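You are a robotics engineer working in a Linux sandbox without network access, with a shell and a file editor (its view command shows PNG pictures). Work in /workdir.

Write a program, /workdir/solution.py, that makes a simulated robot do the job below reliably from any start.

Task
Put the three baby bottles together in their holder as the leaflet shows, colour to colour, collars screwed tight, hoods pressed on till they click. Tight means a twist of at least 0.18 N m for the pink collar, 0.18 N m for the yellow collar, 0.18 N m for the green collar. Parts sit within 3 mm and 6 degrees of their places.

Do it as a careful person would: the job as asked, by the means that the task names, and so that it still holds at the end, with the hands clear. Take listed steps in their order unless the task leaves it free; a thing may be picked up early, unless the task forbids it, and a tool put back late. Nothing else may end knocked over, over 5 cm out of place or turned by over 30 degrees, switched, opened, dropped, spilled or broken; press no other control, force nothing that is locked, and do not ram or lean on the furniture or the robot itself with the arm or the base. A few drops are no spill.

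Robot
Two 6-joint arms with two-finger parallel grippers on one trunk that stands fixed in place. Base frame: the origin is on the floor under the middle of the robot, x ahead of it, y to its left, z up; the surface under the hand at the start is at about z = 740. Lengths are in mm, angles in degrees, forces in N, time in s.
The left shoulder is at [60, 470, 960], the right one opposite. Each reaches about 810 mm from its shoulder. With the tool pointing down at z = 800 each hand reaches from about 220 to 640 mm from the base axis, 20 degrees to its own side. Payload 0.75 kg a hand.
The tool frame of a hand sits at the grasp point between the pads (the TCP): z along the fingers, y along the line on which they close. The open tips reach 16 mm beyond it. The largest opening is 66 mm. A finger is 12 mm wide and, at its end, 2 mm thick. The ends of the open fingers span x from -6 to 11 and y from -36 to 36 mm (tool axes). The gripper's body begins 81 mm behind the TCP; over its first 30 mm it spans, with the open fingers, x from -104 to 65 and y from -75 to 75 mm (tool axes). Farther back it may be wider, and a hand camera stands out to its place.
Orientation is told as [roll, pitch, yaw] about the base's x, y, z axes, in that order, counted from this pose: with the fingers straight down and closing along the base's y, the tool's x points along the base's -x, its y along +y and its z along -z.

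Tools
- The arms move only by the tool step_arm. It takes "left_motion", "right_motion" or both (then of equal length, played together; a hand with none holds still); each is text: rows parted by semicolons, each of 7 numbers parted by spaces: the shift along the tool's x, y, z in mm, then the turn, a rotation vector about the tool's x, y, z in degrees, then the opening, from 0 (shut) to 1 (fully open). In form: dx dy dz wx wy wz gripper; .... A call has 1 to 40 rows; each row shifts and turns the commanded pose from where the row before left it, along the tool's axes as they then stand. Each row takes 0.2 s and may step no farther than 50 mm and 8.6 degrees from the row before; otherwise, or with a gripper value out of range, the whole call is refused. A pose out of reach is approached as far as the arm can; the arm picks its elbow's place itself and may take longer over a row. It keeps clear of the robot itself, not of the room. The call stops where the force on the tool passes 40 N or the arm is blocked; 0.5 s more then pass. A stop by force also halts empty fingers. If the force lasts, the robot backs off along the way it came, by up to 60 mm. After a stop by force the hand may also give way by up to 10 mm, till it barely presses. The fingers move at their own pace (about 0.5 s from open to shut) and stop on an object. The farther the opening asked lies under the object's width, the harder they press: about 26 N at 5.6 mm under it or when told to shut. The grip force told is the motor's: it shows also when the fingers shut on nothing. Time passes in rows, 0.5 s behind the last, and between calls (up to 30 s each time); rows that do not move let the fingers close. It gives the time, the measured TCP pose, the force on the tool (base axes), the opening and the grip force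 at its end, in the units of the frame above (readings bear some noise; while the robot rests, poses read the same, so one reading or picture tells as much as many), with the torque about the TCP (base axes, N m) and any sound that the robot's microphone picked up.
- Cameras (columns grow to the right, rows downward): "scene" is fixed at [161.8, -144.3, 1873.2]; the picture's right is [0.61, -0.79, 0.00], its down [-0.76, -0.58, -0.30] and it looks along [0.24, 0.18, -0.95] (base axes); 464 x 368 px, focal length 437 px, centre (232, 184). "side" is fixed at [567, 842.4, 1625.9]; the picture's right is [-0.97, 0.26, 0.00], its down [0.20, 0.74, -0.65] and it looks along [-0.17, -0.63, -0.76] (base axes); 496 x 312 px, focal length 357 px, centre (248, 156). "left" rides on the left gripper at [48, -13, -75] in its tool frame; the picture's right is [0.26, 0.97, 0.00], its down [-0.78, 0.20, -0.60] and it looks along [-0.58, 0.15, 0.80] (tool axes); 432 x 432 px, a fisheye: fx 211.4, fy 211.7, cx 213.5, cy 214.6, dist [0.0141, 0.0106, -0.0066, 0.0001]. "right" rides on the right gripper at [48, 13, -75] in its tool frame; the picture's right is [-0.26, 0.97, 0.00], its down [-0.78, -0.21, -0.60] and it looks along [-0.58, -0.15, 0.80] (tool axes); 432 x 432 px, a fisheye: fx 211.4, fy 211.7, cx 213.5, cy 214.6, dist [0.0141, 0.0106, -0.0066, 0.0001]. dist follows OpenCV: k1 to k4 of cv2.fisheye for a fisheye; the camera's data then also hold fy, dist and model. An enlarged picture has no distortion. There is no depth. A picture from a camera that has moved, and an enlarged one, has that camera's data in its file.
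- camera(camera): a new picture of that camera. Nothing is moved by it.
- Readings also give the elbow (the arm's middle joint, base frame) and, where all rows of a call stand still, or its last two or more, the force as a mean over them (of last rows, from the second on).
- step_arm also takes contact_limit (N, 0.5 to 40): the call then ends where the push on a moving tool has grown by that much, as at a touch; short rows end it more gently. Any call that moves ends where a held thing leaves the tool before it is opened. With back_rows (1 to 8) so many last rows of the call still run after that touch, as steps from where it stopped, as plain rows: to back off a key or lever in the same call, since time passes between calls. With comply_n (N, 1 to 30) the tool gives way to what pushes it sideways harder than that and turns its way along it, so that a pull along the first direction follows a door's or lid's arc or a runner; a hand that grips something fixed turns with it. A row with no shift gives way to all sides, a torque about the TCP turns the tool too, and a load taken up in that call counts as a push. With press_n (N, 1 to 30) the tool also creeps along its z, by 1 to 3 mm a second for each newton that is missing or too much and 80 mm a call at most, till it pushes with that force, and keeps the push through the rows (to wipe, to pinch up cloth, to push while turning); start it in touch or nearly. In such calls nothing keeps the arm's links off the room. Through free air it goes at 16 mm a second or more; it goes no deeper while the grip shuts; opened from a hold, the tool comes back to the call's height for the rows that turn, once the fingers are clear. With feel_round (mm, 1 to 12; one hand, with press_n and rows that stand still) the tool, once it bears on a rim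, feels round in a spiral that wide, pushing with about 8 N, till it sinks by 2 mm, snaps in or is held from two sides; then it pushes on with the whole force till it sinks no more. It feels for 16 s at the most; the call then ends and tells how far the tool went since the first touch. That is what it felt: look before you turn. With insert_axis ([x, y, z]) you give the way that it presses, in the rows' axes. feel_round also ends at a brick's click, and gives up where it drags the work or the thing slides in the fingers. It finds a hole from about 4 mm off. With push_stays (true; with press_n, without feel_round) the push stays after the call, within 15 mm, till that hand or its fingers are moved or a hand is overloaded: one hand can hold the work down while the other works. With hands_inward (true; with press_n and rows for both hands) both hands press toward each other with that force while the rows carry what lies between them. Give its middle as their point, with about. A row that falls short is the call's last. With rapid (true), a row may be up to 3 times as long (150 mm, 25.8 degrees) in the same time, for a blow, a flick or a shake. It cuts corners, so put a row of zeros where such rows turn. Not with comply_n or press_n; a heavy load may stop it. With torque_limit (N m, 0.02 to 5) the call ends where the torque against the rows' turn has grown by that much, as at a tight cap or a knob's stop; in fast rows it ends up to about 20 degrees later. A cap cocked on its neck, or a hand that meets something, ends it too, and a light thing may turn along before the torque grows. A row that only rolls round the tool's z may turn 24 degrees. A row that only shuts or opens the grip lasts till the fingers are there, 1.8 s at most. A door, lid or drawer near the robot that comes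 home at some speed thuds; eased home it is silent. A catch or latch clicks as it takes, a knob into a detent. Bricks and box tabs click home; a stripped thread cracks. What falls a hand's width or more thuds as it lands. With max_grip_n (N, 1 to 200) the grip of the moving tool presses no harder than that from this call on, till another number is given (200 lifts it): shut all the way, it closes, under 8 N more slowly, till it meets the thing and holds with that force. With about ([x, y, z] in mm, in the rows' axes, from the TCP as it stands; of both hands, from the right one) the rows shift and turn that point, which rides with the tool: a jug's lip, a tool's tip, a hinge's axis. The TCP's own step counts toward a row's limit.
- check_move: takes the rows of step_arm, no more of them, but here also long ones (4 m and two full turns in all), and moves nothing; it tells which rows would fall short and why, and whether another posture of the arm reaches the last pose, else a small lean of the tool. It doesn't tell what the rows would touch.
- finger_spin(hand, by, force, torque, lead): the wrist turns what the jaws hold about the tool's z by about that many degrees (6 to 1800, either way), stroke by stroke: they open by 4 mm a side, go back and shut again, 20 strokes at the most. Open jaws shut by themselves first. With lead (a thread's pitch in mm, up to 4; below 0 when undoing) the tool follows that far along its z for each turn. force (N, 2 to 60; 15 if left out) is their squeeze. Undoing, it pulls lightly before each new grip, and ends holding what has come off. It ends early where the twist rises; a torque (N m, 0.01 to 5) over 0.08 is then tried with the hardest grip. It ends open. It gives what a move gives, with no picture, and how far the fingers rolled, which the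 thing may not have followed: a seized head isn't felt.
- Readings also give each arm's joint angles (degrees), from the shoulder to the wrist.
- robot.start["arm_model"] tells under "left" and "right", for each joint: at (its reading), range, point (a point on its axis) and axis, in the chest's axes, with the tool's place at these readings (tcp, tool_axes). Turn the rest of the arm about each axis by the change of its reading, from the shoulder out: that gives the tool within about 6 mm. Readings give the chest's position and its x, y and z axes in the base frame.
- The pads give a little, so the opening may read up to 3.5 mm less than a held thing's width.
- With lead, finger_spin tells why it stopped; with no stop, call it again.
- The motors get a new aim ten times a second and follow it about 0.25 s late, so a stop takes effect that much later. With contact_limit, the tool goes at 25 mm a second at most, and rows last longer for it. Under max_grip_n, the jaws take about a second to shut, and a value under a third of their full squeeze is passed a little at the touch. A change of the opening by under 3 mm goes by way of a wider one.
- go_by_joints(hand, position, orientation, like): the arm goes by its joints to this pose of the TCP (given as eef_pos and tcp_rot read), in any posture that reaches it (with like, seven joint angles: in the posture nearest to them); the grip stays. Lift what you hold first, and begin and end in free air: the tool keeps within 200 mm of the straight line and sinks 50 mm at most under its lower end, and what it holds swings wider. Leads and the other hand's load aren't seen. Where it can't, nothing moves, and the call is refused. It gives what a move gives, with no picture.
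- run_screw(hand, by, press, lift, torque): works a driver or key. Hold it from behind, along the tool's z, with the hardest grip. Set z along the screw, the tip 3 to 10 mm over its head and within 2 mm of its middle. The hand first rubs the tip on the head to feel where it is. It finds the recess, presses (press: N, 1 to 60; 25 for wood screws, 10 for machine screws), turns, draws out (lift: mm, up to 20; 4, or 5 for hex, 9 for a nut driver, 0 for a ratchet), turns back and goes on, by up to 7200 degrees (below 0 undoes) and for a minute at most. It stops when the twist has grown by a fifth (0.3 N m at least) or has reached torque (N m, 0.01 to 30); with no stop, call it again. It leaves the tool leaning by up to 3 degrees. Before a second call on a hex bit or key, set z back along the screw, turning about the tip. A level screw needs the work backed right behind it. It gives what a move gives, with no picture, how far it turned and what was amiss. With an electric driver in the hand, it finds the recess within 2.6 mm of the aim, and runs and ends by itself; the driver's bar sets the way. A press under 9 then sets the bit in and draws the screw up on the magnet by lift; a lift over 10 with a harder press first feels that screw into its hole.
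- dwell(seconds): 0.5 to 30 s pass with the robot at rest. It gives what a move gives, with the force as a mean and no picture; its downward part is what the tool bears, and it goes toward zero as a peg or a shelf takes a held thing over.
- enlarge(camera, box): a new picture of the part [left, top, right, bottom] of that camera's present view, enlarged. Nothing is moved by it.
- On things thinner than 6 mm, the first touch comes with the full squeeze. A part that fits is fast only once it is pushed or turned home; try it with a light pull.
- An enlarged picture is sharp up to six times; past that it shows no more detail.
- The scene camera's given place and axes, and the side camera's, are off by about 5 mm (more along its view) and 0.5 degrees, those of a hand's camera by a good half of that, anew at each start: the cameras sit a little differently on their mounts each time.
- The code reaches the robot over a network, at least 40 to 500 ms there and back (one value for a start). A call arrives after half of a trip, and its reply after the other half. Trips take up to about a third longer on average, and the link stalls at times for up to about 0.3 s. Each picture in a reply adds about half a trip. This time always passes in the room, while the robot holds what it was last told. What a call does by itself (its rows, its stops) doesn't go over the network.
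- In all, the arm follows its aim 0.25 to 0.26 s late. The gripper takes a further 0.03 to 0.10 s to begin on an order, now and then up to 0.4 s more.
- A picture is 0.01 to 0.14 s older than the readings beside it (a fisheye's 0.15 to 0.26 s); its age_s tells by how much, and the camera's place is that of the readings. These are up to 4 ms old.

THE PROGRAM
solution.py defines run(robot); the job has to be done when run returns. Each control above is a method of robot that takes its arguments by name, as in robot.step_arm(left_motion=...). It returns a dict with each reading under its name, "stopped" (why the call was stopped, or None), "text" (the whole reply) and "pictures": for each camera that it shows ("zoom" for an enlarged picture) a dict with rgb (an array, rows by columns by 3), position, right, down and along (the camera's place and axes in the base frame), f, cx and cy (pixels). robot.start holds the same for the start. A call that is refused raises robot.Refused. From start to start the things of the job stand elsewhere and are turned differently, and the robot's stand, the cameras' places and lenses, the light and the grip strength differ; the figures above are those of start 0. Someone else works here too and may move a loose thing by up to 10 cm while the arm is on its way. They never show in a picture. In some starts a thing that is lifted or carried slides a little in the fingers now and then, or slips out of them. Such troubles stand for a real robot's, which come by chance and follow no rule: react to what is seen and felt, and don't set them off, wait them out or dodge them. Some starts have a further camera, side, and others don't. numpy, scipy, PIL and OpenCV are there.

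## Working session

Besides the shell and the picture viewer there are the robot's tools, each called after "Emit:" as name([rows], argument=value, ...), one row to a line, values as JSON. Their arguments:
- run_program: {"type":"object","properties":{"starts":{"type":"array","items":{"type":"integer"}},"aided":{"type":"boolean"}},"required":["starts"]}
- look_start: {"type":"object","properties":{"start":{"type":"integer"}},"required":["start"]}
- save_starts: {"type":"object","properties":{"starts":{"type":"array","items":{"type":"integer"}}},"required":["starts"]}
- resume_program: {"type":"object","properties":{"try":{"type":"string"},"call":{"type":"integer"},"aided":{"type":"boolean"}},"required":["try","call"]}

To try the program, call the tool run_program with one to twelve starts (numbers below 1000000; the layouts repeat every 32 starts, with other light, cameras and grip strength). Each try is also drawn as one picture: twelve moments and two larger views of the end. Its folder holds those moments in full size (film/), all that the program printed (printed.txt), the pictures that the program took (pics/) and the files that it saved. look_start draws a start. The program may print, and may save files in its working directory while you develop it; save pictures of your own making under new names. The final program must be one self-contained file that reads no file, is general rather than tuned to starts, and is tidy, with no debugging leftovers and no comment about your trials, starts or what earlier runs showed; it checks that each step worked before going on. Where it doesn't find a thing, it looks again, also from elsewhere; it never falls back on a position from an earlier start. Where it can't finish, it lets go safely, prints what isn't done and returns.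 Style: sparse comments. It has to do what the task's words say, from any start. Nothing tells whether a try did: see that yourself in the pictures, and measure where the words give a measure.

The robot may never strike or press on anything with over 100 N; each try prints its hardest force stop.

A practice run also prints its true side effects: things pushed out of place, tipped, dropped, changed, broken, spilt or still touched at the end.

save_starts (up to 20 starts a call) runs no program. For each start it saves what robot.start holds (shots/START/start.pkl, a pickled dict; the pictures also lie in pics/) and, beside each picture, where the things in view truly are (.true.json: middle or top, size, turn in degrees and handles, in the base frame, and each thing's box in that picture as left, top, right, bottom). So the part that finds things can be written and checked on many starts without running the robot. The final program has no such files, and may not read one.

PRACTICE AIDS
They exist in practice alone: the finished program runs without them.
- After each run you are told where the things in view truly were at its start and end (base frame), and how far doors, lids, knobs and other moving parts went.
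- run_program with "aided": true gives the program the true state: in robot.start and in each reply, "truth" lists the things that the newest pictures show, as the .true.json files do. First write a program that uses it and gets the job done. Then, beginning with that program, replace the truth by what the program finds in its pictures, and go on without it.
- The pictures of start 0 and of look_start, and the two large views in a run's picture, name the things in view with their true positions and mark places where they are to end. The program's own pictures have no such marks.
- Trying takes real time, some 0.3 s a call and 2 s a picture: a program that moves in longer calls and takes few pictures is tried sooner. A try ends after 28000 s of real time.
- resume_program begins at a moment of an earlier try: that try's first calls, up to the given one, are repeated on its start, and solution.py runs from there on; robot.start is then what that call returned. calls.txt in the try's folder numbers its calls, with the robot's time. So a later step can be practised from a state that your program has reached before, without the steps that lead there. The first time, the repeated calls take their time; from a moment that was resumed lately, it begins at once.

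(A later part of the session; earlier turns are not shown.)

Emit:
run_program(starts=[17,49,81,113,18,50,82,114,22,54,106,86], aided=true)

```text
start 17: the program ran to its end; ended at 1576 s after 853 calls; force stops 0; side effects: none; picture: runs/032_start17/film.png
truly, at the start (base frame, mm): bottle holder middle [468.0, 120.0, 759.0], turned -162.0 degrees; pink-banded feeding bottle middle [497.0, 293.0, 792.0], turned -23.0 degrees; vent tube middle [346.0, 433.0, 774.0], turned -164.0 degrees; teat middle [324.0, -74.0, 759.0], turned 119.0 degrees; yellow-banded feeding bottle middle [374.0, 616.0, 792.0], turned 54.0 degrees; vent tube middle [491.0, 408.0, 780.0], turned 37.0 degrees; teat middle [553.0, -132.0, 759.0], turned -94.0 degrees; green-banded feeding bottle middle [308.0, 316.0, 792.0], turned -8.0 degrees; vent tube middle [589.0, 424.0, 774.0], turned 118.0 degrees; teat middle [480.0, -146.0, 759.0], turned 56.0 degrees; pink collar middle [393.0, -236.0, 752.0], turned 173.0 degrees; pink hood middle [684.0, -148.0, 764.0], turned -162.0 degrees; yellow collar middle [327.0, -351.0, 752.0], turned -171.0 degrees; yellow hood middle [502.0, -269.0, 764.0], turned -77.0 degrees; green collar middle [451.0, -28.0, 752.0], turned -47.0 degrees; green hood middle [530.0, -58.0, 764.0], turned -178.0 degrees
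truly, at the end (base frame, mm): bottle holder middle [468.0, 120.0, 759.0], turned -161.0 degrees; pink-banded feeding bottle middle [551.0, 147.0, 804.0], turned -47.0 degrees; vent tube middle [385.0, 94.0, 834.0], turned 149.0 degrees; teat middle [550.0, 147.0, 883.0], turned 147.0 degrees; yellow-banded feeding bottle middle [467.0, 120.0, 804.0], turned -32.0 degrees; vent tube middle [551.0, 147.0, 834.0], turned -115.0 degrees; teat middle [385.0, 93.0, 883.0], turned -93.0 degrees; green-banded feeding bottle middle [385.0, 93.0, 804.0], turned -30.0 degrees; vent tube middle [468.0, 119.0, 834.0], turned 78.0 degrees; teat middle [467.0, 119.0, 883.0], turned 121.0 degrees; pink collar middle [551.0, 147.0, 857.0], turned 27.0 degrees; pink hood middle [551.0, 147.0, 887.0], turned 29.0 degrees; yellow collar middle [467.0, 120.0, 857.0], turned -45.0 degrees; yellow hood middle [467.0, 120.0, 887.0], turned -5.0 degrees; green collar middle [385.0, 93.0, 857.0], turned 130.0 degrees; green hood middle [385.0, 93.0, 887.0], turned -156.0 degrees
Trying again: the yellow collar has turned in the fingers.
Trying again: the yellow collar has turned in the fingers.
Trying again: the yellow collar would not go down.
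Trying again: the yellow collar would not go down.
Trying again: the yellow collar would not go down.
Trying again: the yellow collar would not go down.
Trying again: the yellow collar would not go down.
Trying again: the yellow collar would not go down.
All three bottles are assembled.

start 49: the program ran to its end; ended at 1175 s after 570 calls; force stops 0; side effects: none; picture: runs/032_start49/film.png
truly, at the start (base frame, mm): bottle holder middle [468.0, 120.0, 759.0], turned -162.0 degrees; pink-banded feeding bottle middle [497.0, 292.0, 792.0], turned -23.0 degrees; vent tube middle [346.0, 433.0, 774.0], turned -164.0 degrees; teat middle [324.0, -74.0, 759.0], turned 119.0 degrees; yellow-banded feeding bottle middle [375.0, 616.0, 792.0], turned 54.0 degrees; vent tube middle [491.0, 408.0, 780.0], turned 37.0 degrees; teat middle [553.0, -132.0, 759.0], turned -94.0 degrees; green-banded feeding bottle middle [308.0, 315.0, 792.0], turned -8.0 degrees; vent tube middle [590.0, 424.0, 774.0], turned 118.0 degrees; teat middle [480.0, -146.0, 759.0], turned 56.0 degrees; pink collar middle [393.0, -236.0, 752.0], turned 173.0 degrees; pink hood middle [684.0, -149.0, 764.0], turned -162.0 degrees; yellow collar middle [327.0, -351.0, 752.0], turned -171.0 degrees; yellow hood middle [502.0, -269.0, 764.0], turned -77.0 degrees; green collar middle [451.0, -28.0, 752.0], turned -47.0 degrees; green hood middle [530.0, -58.0, 764.0], turned -178.0 degrees
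truly, at the end (base frame, mm): bottle holder middle [467.0, 121.0, 759.0], turned -161.0 degrees; pink-banded feeding bottle middle [551.0, 149.0, 804.0], turned -27.0 degrees; vent tube middle [466.0, 121.0, 834.0], turned 168.0 degrees; teat middle [551.0, 150.0, 883.0], turned 129.0 degrees; yellow-banded feeding bottle middle [466.0, 121.0, 804.0], turned -18.0 degrees; vent tube middle [384.0, 93.0, 834.0], turned -131.0 degrees; teat middle [384.0, 93.0, 883.0], turned -77.0 degrees; green-banded feeding bottle middle [384.0, 93.0, 804.0], turned -38.0 degrees; vent tube middle [551.0, 149.0, 834.0], turned 78.0 degrees; teat middle [466.0, 121.0, 883.0], turned 122.0 degrees; pink collar middle [551.0, 149.0, 857.0], turned 25.0 degrees; pink hood middle [551.0, 149.0, 887.0], turned 30.0 degrees; yellow collar middle [466.0, 121.0, 857.0], turned 81.0 degrees; yellow hood middle [466.0, 121.0, 887.0], turned 6.0 degrees; green collar middle [384.0, 93.0, 857.0], turned 98.0 degrees; green hood middle [384.0, 93.0, 887.0], turned -155.0 degrees
Trying again: the vent isn't where it was.
Planning anew: the teat has moved.
All three bottles are assembled.

start 81: the program ran to its end; ended at 1481 s after 627 calls; force stops 0; side effects: none; picture: runs/032_start81/film.png
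truly, at the start (base frame, mm): bottle holder middle [468.0, 120.0, 759.0], turned -162.0 degrees; pink-banded feeding bottle middle [497.0, 293.0, 792.0], turned -23.0 degrees; vent tube middle [346.0, 433.0, 774.0], turned -164.0 degrees; teat middle [324.0, -74.0, 759.0], turned 119.0 degrees; yellow-banded feeding bottle middle [374.0, 616.0, 792.0], turned 54.0 degrees; vent tube middle [491.0, 408.0, 780.0], turned 37.0 degrees; teat middle [553.0, -132.0, 759.0], turned -94.0 degrees; green-banded feeding bottle middle [308.0, 316.0, 792.0], turned -8.0 degrees; vent tube middle [589.0, 424.0, 774.0], turned 118.0 degrees; teat middle [480.0, -146.0, 759.0], turned 56.0 degrees; pink collar middle [393.0, -236.0, 752.0], turned 173.0 degrees; pink hood middle [684.0, -148.0, 764.0], turned -162.0 degrees; yellow collar middle [327.0, -351.0, 752.0], turned -171.0 degrees; yellow hood middle [502.0, -269.0, 764.0], turned -77.0 degrees; green collar middle [451.0, -28.0, 752.0], turned -47.0 degrees; green hood middle [530.0, -58.0, 764.0], turned -178.0 degrees
truly, at the end (base frame, mm): bottle holder middle [468.0, 120.0, 759.0], turned -161.0 degrees; pink-banded feeding bottle middle [551.0, 149.0, 804.0], turned -32.0 degrees; vent tube middle [468.0, 121.0, 834.0], turned 154.0 degrees; teat middle [550.0, 149.0, 883.0], turned 145.0 degrees; yellow-banded feeding bottle middle [469.0, 120.0, 804.0], turned -24.0 degrees; vent tube middle [550.0, 149.0, 834.0], turned -116.0 degrees; teat middle [384.0, 94.0, 883.0], turned -141.0 degrees; green-banded feeding bottle middle [384.0, 93.0, 804.0], turned -78.0 degrees; vent tube middle [385.0, 94.0, 834.0], turned -1.0 degrees; teat middle [468.0, 120.0, 883.0], turned 122.0 degrees; pink collar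 middle [551.0, 149.0, 857.0], turned 36.0 degrees; pink hood middle [551.0, 149.0, 887.0], turned 30.0 degrees; yellow collar middle [469.0, 120.0, 857.0], turned 79.0 degrees; yellow hood middle [469.0, 120.0, 887.0], turned 6.0 degrees; green collar middle [384.0, 93.0, 857.0], turned 80.0 degrees; green hood middle [384.0, 93.0, 887.0], turned -99.0 degrees
Trying again: the vent isn't where it was.
Trying again: the vent isn't where it was.
All three bottles are assembled.

start 113: the program ran to its end; ended at 1108 s after 544 calls; force stops 0; side effects: none; picture: runs/032_start113/film.png
truly, at the start (base frame, mm): bottle holder middle [468.0, 120.0, 759.0], turned -162.0 degrees; pink-banded feeding bottle middle [497.0, 292.0, 792.0], turned -23.0 degrees; vent tube middle [346.0, 433.0, 774.0], turned -164.0 degrees; teat middle [324.0, -74.0, 759.0], turned 119.0 degrees; yellow-banded feeding bottle middle [375.0, 616.0, 792.0], turned 54.0 degrees; vent tube middle [491.0, 408.0, 780.0], turned 37.0 degrees; teat middle [553.0, -132.0, 759.0], turned -94.0 degrees; green-banded feeding bottle middle [308.0, 315.0, 792.0], turned -8.0 degrees; vent tube middle [590.0, 424.0, 774.0], turned 118.0 degrees; teat middle [480.0, -146.0, 759.0], turned 56.0 degrees; pink collar middle [393.0, -236.0, 752.0], turned 173.0 degrees; pink hood middle [684.0, -149.0, 764.0], turned -162.0 degrees; yellow collar middle [327.0, -351.0, 752.0], turned -171.0 degrees; yellow hood middle [502.0, -269.0, 764.0], turned -77.0 degrees; green collar middle [451.0, -28.0, 752.0], turned -47.0 degrees; green hood middle [530.0, -58.0, 764.0], turned -178.0 degrees
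truly, at the end (base frame, mm): bottle holder middle [467.0, 121.0, 759.0], turned -162.0 degrees; pink-banded feeding bottle middle [550.0, 148.0, 804.0], turned -30.0 degrees; vent tube middle [469.0, 120.0, 834.0], turned 164.0 degrees; teat middle [551.0, 148.0, 883.0], turned 149.0 degrees; yellow-banded feeding bottle middle [468.0, 120.0, 804.0], turned -25.0 degrees; vent tube middle [550.0, 148.0, 834.0], turned -127.0 degrees; teat middle [383.0, 94.0, 883.0], turned -98.0 degrees; green-banded feeding bottle middle [383.0, 94.0, 804.0], turned -36.0 degrees; vent tube middle [383.0, 94.0, 834.0], turned 41.0 degrees; teat middle [468.0, 120.0, 883.0], turned 133.0 degrees; pink collar middle [550.0, 148.0, 857.0], turned 1.0 degrees; pink hood middle [550.0, 148.0, 887.0], turned 18.0 degrees; yellow collar middle [468.0, 120.0, 857.0], turned 16.0 degrees; yellow hood middle [468.0, 120.0, 887.0], turned 1.0 degrees; green collar middle [383.0, 94.0, 857.0], turned 123.0 degrees; green hood middle [383.0, 94.0, 887.0], turned -164.0 degrees
All three bottles are assembled.

start 18: the program ran to its end; ended at 1608 s after 831 calls; force stops 2, the hardest at 40 N; side effects: none; picture: runs/032_start18/film.png
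truly, at the start (base frame, mm): bottle holder middle [591.0, 138.0, 759.0], turned -83.0 degrees; pink-banded feeding bottle middle [441.0, 408.0, 792.0], turned 83.0 degrees; vent tube middle [311.0, 358.0, 774.0], turned -179.0 degrees; teat middle [436.0, 73.0, 759.0], turned 103.0 degrees; yellow-banded feeding bottle middle [457.0, 506.0, 792.0], turned 95.0 degrees; vent tube middle [483.0, 295.0, 774.0], turned -1.0 degrees; teat middle [526.0, -137.0, 759.0], turned 127.0 degrees; green-banded feeding bottle middle [660.0, 480.0, 792.0], turned 159.0 degrees; vent tube middle [348.0, 239.0, 774.0], turned -6.0 degrees; teat middle [536.0, -211.0, 759.0], turned 72.0 degrees; pink collar middle [626.0, -330.0, 752.0], turned 178.0 degrees; pink hood middle [338.0, 69.0, 764.0], turned -154.0 degrees; yellow collar middle [457.0, 164.0, 752.0], turned 118.0 degrees; yellow hood middle [414.0, -213.0, 764.0], turned 174.0 degrees; green collar middle [625.0, -179.0, 752.0], turned -75.0 degrees; green hood middle [387.0, -13.0, 764.0], turned 10.0 degrees
truly, at the end (base frame, mm): bottle holder middle [590.0, 139.0, 759.0], turned -84.0 degrees; pink-banded feeding bottle middle [580.0, 226.0, 804.0], turned 60.0 degrees; vent tube middle [591.0, 138.0, 834.0], turned -59.0 degrees; teat middle [580.0, 226.0, 883.0], turned 116.0 degrees; yellow-banded feeding bottle middle [590.0, 139.0, 804.0], turned 47.0 degrees; vent tube middle [599.0, 51.0, 834.0], turned 37.0 degrees; teat middle [599.0, 51.0, 883.0], turned -161.0 degrees; green-banded feeding bottle middle [600.0, 51.0, 804.0], turned 117.0 degrees; vent tube middle [580.0, 226.0, 834.0], turned 7.0 degrees; teat middle [591.0, 138.0, 883.0], turned 140.0 degrees; pink collar middle [580.0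, 226.0, 857.0], turned 93.0 degrees; pink hood middle [580.0, 226.0, 887.0], turned -118.0 degrees; yellow collar middle [590.0, 139.0, 857.0], turned -80.0 degrees; yellow hood middle [590.0, 139.0, 887.0], turned -105.0 degrees; green collar middle [600.0, 51.0, 857.0], turned 136.0 degrees; green hood middle [600.0, 51.0, 887.0], turned 48.0 degrees
Trying again: the vent isn't where it was.
All three bottles are assembled.

start 50: the program ran to its end; ended at 1440 s after 759 calls; force stops 0; side effects: none; picture: runs/032_start50/film.png
truly, at the start (base frame, mm): bottle holder middle [591.0, 138.0, 759.0], turned -83.0 degrees; pink-banded feeding bottle middle [441.0, 408.0, 792.0], turned 83.0 degrees; vent tube middle [311.0, 358.0, 774.0], turned -179.0 degrees; teat middle [436.0, 73.0, 759.0], turned 103.0 degrees; yellow-banded feeding bottle middle [457.0, 506.0, 792.0], turned 95.0 degrees; vent tube middle [483.0, 295.0, 774.0], turned -1.0 degrees; teat middle [526.0, -137.0, 759.0], turned 127.0 degrees; green-banded feeding bottle middle [660.0, 480.0, 792.0], turned 159.0 degrees; vent tube middle [348.0, 239.0, 774.0], turned -6.0 degrees; teat middle [536.0, -211.0, 759.0], turned 72.0 degrees; pink collar middle [626.0, -330.0, 752.0], turned 178.0 degrees; pink hood middle [338.0, 69.0, 764.0], turned -154.0 degrees; yellow collar middle [457.0, 164.0, 752.0], turned 118.0 degrees; yellow hood middle [414.0, -213.0, 764.0], turned 174.0 degrees; green collar middle [625.0, -179.0, 752.0], turned -75.0 degrees; green hood middle [387.0, -13.0, 764.0], turned 10.0 degrees
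truly, at the end (base frame, mm): bottle holder middle [590.0, 139.0, 759.0], turned -84.0 degrees; pink-banded feeding bottle middle [581.0, 225.0, 804.0], turned 56.0 degrees; vent tube middle [601.0, 51.0, 834.0], turned -68.0 degrees; teat middle [581.0, 225.0, 883.0], turned 106.0 degrees; yellow-banded feeding bottle middle [590.0, 139.0, 804.0], turned 51.0 degrees; vent tube middle [590.0, 138.0, 834.0], turned -21.0 degrees; teat middle [601.0, 50.0, 883.0], turned -169.0 degrees; green-banded feeding bottle middle [600.0, 51.0, 804.0], turned 149.0 degrees; vent tube middle [581.0, 225.0, 834.0], turned -2.0 degrees; teat middle [591.0, 138.0, 883.0], turned 77.0 degrees; pink collar middle [581.0, 225.0, 857.0], turned 72.0 degrees; pink hood middle [581.0, 225.0, 887.0], turned -118.0 degrees; yellow collar middle [590.0, 139.0, 857.0], turned -77.0 degrees; yellow hood middle [590.0, 139.0, 887.0], turned -127.0 degrees; green collar middle [600.0, 51.0, 857.0], turned 158.0 degrees; green hood middle [600.0, 51.0, 887.0], turned 47.0 degrees
Trying again: the teat has turned in the fingers.
Trying again: the teat has turned in the fingers.
All three bottles are assembled.

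start 82: the program ran to its end; ended at 1379 s after 771 calls; force stops 2, the hardest at 40 N; side effects: none; picture: runs/032_start82/film.png
truly, at the start (base frame, mm): bottle holder middle [591.0, 138.0, 759.0], turned -83.0 degrees; pink-banded feeding bottle middle [441.0, 408.0, 792.0], turned 83.0 degrees; vent tube middle [311.0, 358.0, 774.0], turned -179.0 degrees; teat middle [436.0, 74.0, 759.0], turned 103.0 degrees; yellow-banded feeding bottle middle [457.0, 506.0, 792.0], turned 95.0 degrees; vent tube middle [483.0, 295.0, 774.0], turned -1.0 degrees; teat middle [526.0, -137.0, 759.0], turned 127.0 degrees; green-banded feeding bottle middle [659.0, 480.0, 792.0], turned 160.0 degrees; vent tube middle [348.0, 240.0, 774.0], turned -6.0 degrees; teat middle [536.0, -211.0, 759.0], turned 72.0 degrees; pink collar middle [626.0, -330.0, 752.0], turned 178.0 degrees; pink hood middle [338.0, 69.0, 764.0], turned -154.0 degrees; yellow collar middle [457.0, 164.0, 752.0], turned 118.0 degrees; yellow hood middle [414.0, -213.0, 764.0], turned 174.0 degrees; green collar middle [625.0, -178.0, 752.0], turned -75.0 degrees; green hood middle [387.0, -13.0, 764.0], turned 10.0 degrees
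truly, at the end (base frame, mm): bottle holder middle [590.0, 139.0, 759.0], turned -84.0 degrees; pink-banded feeding bottle middle [580.0, 226.0, 804.0], turned 59.0 degrees; vent tube middle [580.0, 226.0, 834.0], turned -178.0 degrees; teat middle [581.0, 226.0, 883.0], turned 117.0 degrees; yellow-banded feeding bottle middle [589.0, 138.0, 804.0], turned 49.0 degrees; vent tube middle [589.0, 138.0, 834.0], turned -24.0 degrees; teat middle [600.0, 51.0, 883.0], turned -164.0 degrees; green-banded feeding bottle middle [600.0, 51.0, 804.0], turned 158.0 degrees; vent tube middle [601.0, 51.0, 834.0], turned 139.0 degrees; teat middle [589.0, 138.0, 883.0], turned 144.0 degrees; pink collar middle [580.0, 226.0, 857.0], turned 70.0 degrees; pink hood middle [580.0, 226.0, 887.0], turned -118.0 degrees; yellow collar middle [589.0, 138.0, 857.0], turned -78.0 degrees; yellow hood middle [589.0, 138.0, 887.0], turned -126.0 degrees; green collar middle [600.0, 51.0, 857.0], turned 167.0 degrees; green hood middle [600.0, 51.0, 887.0], turned 71.0 degrees
Planning anew: the pink collar has moved.
Planning anew: the pink collar has moved.
All three bottles are assembled.

start 114: the program ran to its end; ended at 2823 s after 1106 calls; force stops 0; side effects: none; picture: runs/032_start114/film.png
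truly, at the start (base frame, mm): bottle holder middle [591.0, 138.0, 759.0], turned -83.0 degrees; pink-banded feeding bottle middle [441.0, 408.0, 792.0], turned 83.0 degrees; vent tube middle [311.0, 358.0, 774.0], turned -179.0 degrees; teat middle [436.0, 73.0, 759.0], turned 103.0 degrees; yellow-banded feeding bottle middle [457.0, 506.0, 792.0], turned 95.0 degrees; vent tube middle [483.0, 295.0, 774.0], turned -1.0 degrees; teat middle [526.0, -137.0, 759.0], turned 127.0 degrees; green-banded feeding bottle middle [660.0, 480.0, 792.0], turned 159.0 degrees; vent tube middle [348.0, 239.0, 774.0], turned -6.0 degrees; teat middle [536.0, -211.0, 759.0], turned 72.0 degrees; pink collar middle [626.0, -330.0, 752.0], turned 178.0 degrees; pink hood middle [338.0, 69.0, 764.0], turned -154.0 degrees; yellow collar middle [457.0, 164.0, 752.0], turned 118.0 degrees; yellow hood middle [414.0, -213.0, 764.0], turned 174.0 degrees; green collar middle [625.0, -179.0, 752.0], turned -75.0 degrees; green hood middle [387.0, -13.0, 764.0], turned 10.0 degrees
truly, at the end (base frame, mm): bottle holder middle [584.0, 138.0, 759.0], turned -86.0 degrees; pink-banded feeding bottle middle [579.0, 225.0, 804.0], turned 72.0 degrees; vent tube middle [578.0, 226.0, 834.0], turned -168.0 degrees; teat middle [577.0, 226.0, 883.0], turned 128.0 degrees; yellow-banded feeding bottle middle [584.0, 139.0, 804.0], turned 50.0 degrees; vent tube middle [584.0, 140.0, 834.0], turned -37.0 degrees; teat middle [584.0, 141.0, 883.0], turned 162.0 degrees; green-banded feeding bottle middle [588.0, 56.0, 808.0], turned 119.0 degrees; vent tube middle [586.0, 62.0, 837.0], turned -61.0 degrees; teat middle [708.0, 47.0, 759.0], turned -41.0 degrees; pink collar middle [626.0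, -330.0, 752.0], turned 178.0 degrees; pink hood middle [338.0, 69.0, 764.0], turned -154.0 degrees; yellow collar middle [457.0, 164.0, 752.0], turned 118.0 degrees; yellow hood middle [414.0, -213.0, 764.0], turned 174.0 degrees; green collar middle [625.0, -179.0, 752.0], turned -75.0 degrees; green hood middle [387.0, -13.0, 764.0], turned 10.0 degrees
Planning anew: the bottle has moved.
Trying again: the teat doesn't sit right.
Trying again: the teat has turned in the fingers.
Trying again: the teat has turned in the fingers.
Trying again: no hand can bring the teat to its place.
Trying again: no hand can bring the teat to its place.
Trying again: no hand can bring the teat to its place.
Trying again: the teat isn't where it was.
Trying again: no hand can bring the teat to its place.
Trying again: no hand can bring the teat to its place.
Trying again: no hand can bring the teat to its place.
Trying again: no hand can bring the teat to its place.
Trying again: the teat isn't where it was.
Trying again: the teat isn't where it was.
Trying again: no hand can bring the teat to its place.
Trying again: the teat isn't where it was.
Trying again: the teat isn't where it was.
Trying again: no hand can bring the teat to its place.
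Trying again: no hand can bring the teat to its place.
Trying again: the teat isn't where it was.
Trying again: no hand can bring the teat to its place.
Not done: fitting the pink collar, fitting the pink hood, fitting the yellow collar, fitting the yellow hood, fitting the green teat, fitting the green collar, fitting the green hood.

start 22: the program ran to its end; ended at 1424 s after 756 calls; force stops 0; side effects: none; picture: runs/032_start22/film.png
truly, at the start (base frame, mm): bottle holder middle [569.0, 113.0, 759.0], turned -90.0 degrees; pink-banded feeding bottle middle [408.0, 591.0, 792.0], turned -7.0 degrees; vent tube middle [330.0, 326.0, 774.0], turned 107.0 degrees; teat middle [455.0, -222.0, 759.0], turned -76.0 degrees; yellow-banded feeding bottle middle [411.0, 329.0, 792.0], turned 64.0 degrees; vent tube middle [650.0, 338.0, 774.0], turned 14.0 degrees; teat middle [419.0, 127.0, 759.0], turned 46.0 degrees; green-banded feeding bottle middle [297.0, 111.0, 792.0], turned -94.0 degrees; vent tube middle [340.0, 216.0, 774.0], turned -149.0 degrees; teat middle [327.0, -216.0, 759.0], turned -1.0 degrees; pink collar middle [487.0, -301.0, 752.0], turned 91.0 degrees; pink hood middle [366.0, -1.0, 764.0], turned -44.0 degrees; yellow collar middle [434.0, -82.0, 752.0], turned 87.0 degrees; yellow hood middle [563.0, -103.0, 764.0], turned -134.0 degrees; green collar middle [319.0, -119.0, 752.0], turned -46.0 degrees; green hood middle [668.0, -218.0, 764.0], turned 17.0 degrees
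truly, at the end (base frame, mm): bottle holder middle [568.0, 113.0, 759.0], turned -90.0 degrees; pink-banded feeding bottle middle [570.0, 201.0, 804.0], turned -83.0 degrees; vent tube middle [569.0, 201.0, 834.0], turned 65.0 degrees; yellow-banded feeding bottle middle [569.0, 113.0, 804.0], turned 40.0 degrees; vent tube middle [567.0, 26.0, 834.0], turned 54.0 degrees; teat middle [569.0, 201.0, 883.0], turned 41.0 degrees; green-banded feeding bottle middle [567.0, 25.0, 804.0], turned -50.0 degrees; vent tube middle [569.0, 113.0, 834.0], turned -146.0 degrees; teat middle [567.0, 26.0, 883.0], turned 14.0 degrees; pink collar middle [570.0, 201.0, 857.0], turned -88.0 degrees; pink hood middle [570.0, 201.0, 887.0], turned -8.0 degrees; yellow collar middle [569.0, 113.0, 857.0], turned -72.0 degrees; yellow hood middle [569.0, 113.0, 887.0], turned -96.0 degrees; green collar middle [567.0, 25.0, 857.0], turned 140.0 degrees; green hood middle [567.0, 25.0, 887.0], turned 62.0 degrees
Trying again: the right hand is blocked.
All three bottles are assembled.

start 54: the program ran to its end; ended at 1532 s after 807 calls; force stops 0; side effects: none; picture: runs/032_start54/film.png
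truly, at the start (base frame, mm): bottle holder middle [569.0, 113.0, 759.0], turned -90.0 degrees; pink-banded feeding bottle middle [409.0, 591.0, 792.0], turned -7.0 degrees; vent tube middle [330.0, 326.0, 774.0], turned 107.0 degrees; teat middle [455.0, -222.0, 759.0], turned -76.0 degrees; yellow-banded feeding bottle middle [411.0, 329.0, 792.0], turned 64.0 degrees; vent tube middle [650.0, 338.0, 774.0], turned 14.0 degrees; teat middle [419.0, 127.0, 759.0], turned 46.0 degrees; green-banded feeding bottle middle [297.0, 111.0, 792.0], turned -94.0 degrees; vent tube middle [340.0, 215.0, 774.0], turned -149.0 degrees; teat middle [327.0, -216.0, 759.0], turned -1.0 degrees; pink collar middle [487.0, -302.0, 752.0], turned 91.0 degrees; pink hood middle [366.0, -1.0, 764.0], turned -44.0 degrees; yellow collar middle [434.0, -82.0, 752.0], turned 87.0 degrees; yellow hood middle [563.0, -103.0, 764.0], turned -134.0 degrees; green collar middle [319.0, -119.0, 752.0], turned -46.0 degrees; green hood middle [668.0, -218.0, 764.0], turned 17.0 degrees
truly, at the end (base frame, mm): bottle holder middle [568.0, 114.0, 759.0], turned -90.0 degrees; pink-banded feeding bottle middle [569.0, 201.0, 804.0], turned -52.0 degrees; vent tube middle [569.0, 201.0, 834.0], turned 97.0 degrees; teat middle [569.0, 113.0, 883.0], turned -41.0 degrees; yellow-banded feeding bottle middle [569.0, 113.0, 804.0], turned 40.0 degrees; vent tube middle [568.0, 25.0, 834.0], turned 63.0 degrees; teat middle [569.0, 201.0, 883.0], turned 60.0 degrees; green-banded feeding bottle middle [568.0, 26.0, 804.0], turned -45.0 degrees; vent tube middle [569.0, 113.0, 834.0], turned -149.0 degrees; teat middle [569.0, 25.0, 883.0], turned 19.0 degrees; pink collar middle [569.0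, 201.0, 857.0], turned -68.0 degrees; pink hood middle [569.0, 201.0, 887.0], turned -8.0 degrees; yellow collar middle [569.0, 113.0, 857.0], turned -68.0 degrees; yellow hood middle [569.0, 113.0, 887.0], turned -97.0 degrees; green collar middle [568.0, 26.0, 857.0], turned 151.0 degrees; green hood middle [568.0, 26.0, 887.0], turned 58.0 degrees
Trying again: the green collar would not go down.
Trying again: the yellow collar has turned in the fingers.
All three bottles are assembled.

start 106: the program ran to its end; ended at 1020 s after 547 calls; force stops 0; side effects: none; picture: runs/032_start106/film.png
truly, at the start (base frame, mm): bottle holder middle [506.0, 210.0, 759.0], turned -94.0 degrees; pink-banded feeding bottle middle [445.0, 632.0, 792.0], turned 53.0 degrees; vent tube middle [648.0, 292.0, 774.0], turned 2.0 degrees; teat middle [627.0, 161.0, 759.0], turned -80.0 degrees; yellow-banded feeding bottle middle [658.0, 503.0, 792.0], turned 141.0 degrees; vent tube middle [316.0, 472.0, 774.0], turned 178.0 degrees; teat middle [441.0, -176.0, 759.0], turned 155.0 degrees; green-banded feeding bottle middle [457.0, 455.0, 792.0], turned 67.0 degrees; vent tube middle [560.0, 516.0, 785.0], turned -92.0 degrees; teat middle [391.0, 126.0, 759.0], turned 26.0 degrees; pink collar middle [534.0, -153.0, 752.0], turned 15.0 degrees; pink hood middle [638.0, -84.0, 764.0], turned 27.0 degrees; yellow collar middle [366.0, 209.0, 752.0], turned -141.0 degrees; yellow hood middle [317.0, -124.0, 764.0], turned -100.0 degrees; green collar middle [623.0, 61.0, 752.0], turned -166.0 degrees; green hood middle [398.0, -16.0, 764.0], turned 153.0 degrees
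truly, at the end (base frame, mm): bottle holder middle [506.0, 210.0, 759.0], turned -94.0 degrees; pink-banded feeding bottle middle [512.0, 297.0, 804.0], turned -14.0 degrees; vent tube middle [499.0, 121.0, 834.0], turned -39.0 degrees; teat middle [499.0, 121.0, 883.0], turned -84.0 degrees; yellow-banded feeding bottle middle [505.0, 210.0, 804.0], turned 88.0 degrees; vent tube middle [513.0, 297.0, 834.0], turned 102.0 degrees; teat middle [513.0, 297.0, 883.0], turned -178.0 degrees; green-banded feeding bottle middle [499.0, 122.0, 804.0], turned 20.0 degrees; vent tube middle [506.0, 209.0, 834.0], turned -12.0 degrees; teat middle [505.0, 209.0, 883.0], turned 21.0 degrees; pink collar middle [512.0, 297.0, 857.0], turned -112.0 degrees; pink hood middle [512.0, 297.0, 887.0], turned 87.0 degrees; yellow collar middle [505.0, 210.0, 857.0], turned 28.0 degrees; yellow hood middle [505.0, 210.0, 887.0], turned -64.0 degrees; green collar middle [499.0, 122.0, 857.0], turned 33.0 degrees; green hood middle [499.0, 122.0, 887.0], turned 165.0 degrees
All three bottles are assembled.

start 86: the program ran to its end; ended at 1355 s after 695 calls; force stops 0; side effects: none; picture: runs/032_start86/film.png
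truly, at the start (base frame, mm): bottle holder middle [569.0, 113.0, 759.0], turned -90.0 degrees; pink-banded feeding bottle middle [409.0, 591.0, 792.0], turned -7.0 degrees; vent tube middle [330.0, 326.0, 774.0], turned 107.0 degrees; teat middle [455.0, -222.0, 759.0], turned -76.0 degrees; yellow-banded feeding bottle middle [411.0, 329.0, 792.0], turned 64.0 degrees; vent tube middle [650.0, 338.0, 774.0], turned 14.0 degrees; teat middle [419.0, 127.0, 759.0], turned 46.0 degrees; green-banded feeding bottle middle [297.0, 111.0, 792.0], turned -94.0 degrees; vent tube middle [340.0, 215.0, 774.0], turned -149.0 degrees; teat middle [327.0, -216.0, 759.0], turned -1.0 degrees; pink collar middle [487.0, -302.0, 752.0], turned 91.0 degrees; pink hood middle [366.0, -1.0, 764.0], turned -44.0 degrees; yellow collar middle [434.0, -82.0, 752.0], turned 87.0 degrees; yellow hood middle [563.0, -103.0, 764.0], turned -134.0 degrees; green collar middle [319.0, -119.0, 752.0], turned -46.0 degrees; green hood middle [668.0, -218.0, 764.0], turned 17.0 degrees
truly, at the end (base frame, mm): bottle holder middle [568.0, 113.0, 759.0], turned -91.0 degrees; pink-banded feeding bottle middle [569.0, 202.0, 804.0], turned -44.0 degrees; vent tube middle [568.0, 24.0, 834.0], turned -30.0 degrees; teat middle [568.0, 25.0, 883.0], turned 49.0 degrees; yellow-banded feeding bottle middle [568.0, 113.0, 804.0], turned 44.0 degrees; vent tube middle [568.0, 113.0, 834.0], turned 52.0 degrees; teat middle [568.0, 202.0, 883.0], turned 121.0 degrees; green-banded feeding bottle middle [567.0, 25.0, 804.0], turned 33.0 degrees; vent tube middle [568.0, 202.0, 834.0], turned -13.0 degrees; pink collar middle [569.0, 202.0, 857.0], turned 121.0 degrees; pink hood middle [569.0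, 202.0, 887.0], turned -8.0 degrees; yellow collar middle [568.0, 113.0, 857.0], turned -103.0 degrees; yellow hood middle [568.0, 113.0, 887.0], turned -95.0 degrees; green collar middle [567.0, 25.0, 857.0], turned 0.0 degrees; green hood middle [567.0, 25.0, 887.0], turned 54.0 degrees
All three bottles are assembled.
```

```bash
cd /workdir; ls; wc -l src/*.py; ls runs | tail -30
```

```text
__pycache__
dev
pics
runs
shots
solution.py
src
src_025
src_026
src_027
src_028
src_029
src_030
src_031
start0
  188 src/a_geo.py
  182 src/b_view.py
  169 src/b_w_find.py
  286 src/c_arm.py
  356 src/d_world.py
  187 src/e_plan.py
  627 src/f_job.py
 1995 total
029_start71
029_start72
029_start76
029_start78
029_start96
029_start98
030_start16
030_start17
030_start18
030_start19
030_start20
030_start21
030_start22
030_start23
030_start24
030_start25
030_start26
030_start27
032_start106
032_start113
032_start114
032_start17
032_start18
032_start22
032_start49
032_start50
032_start54
032_start81
032_start82
032_start86
```

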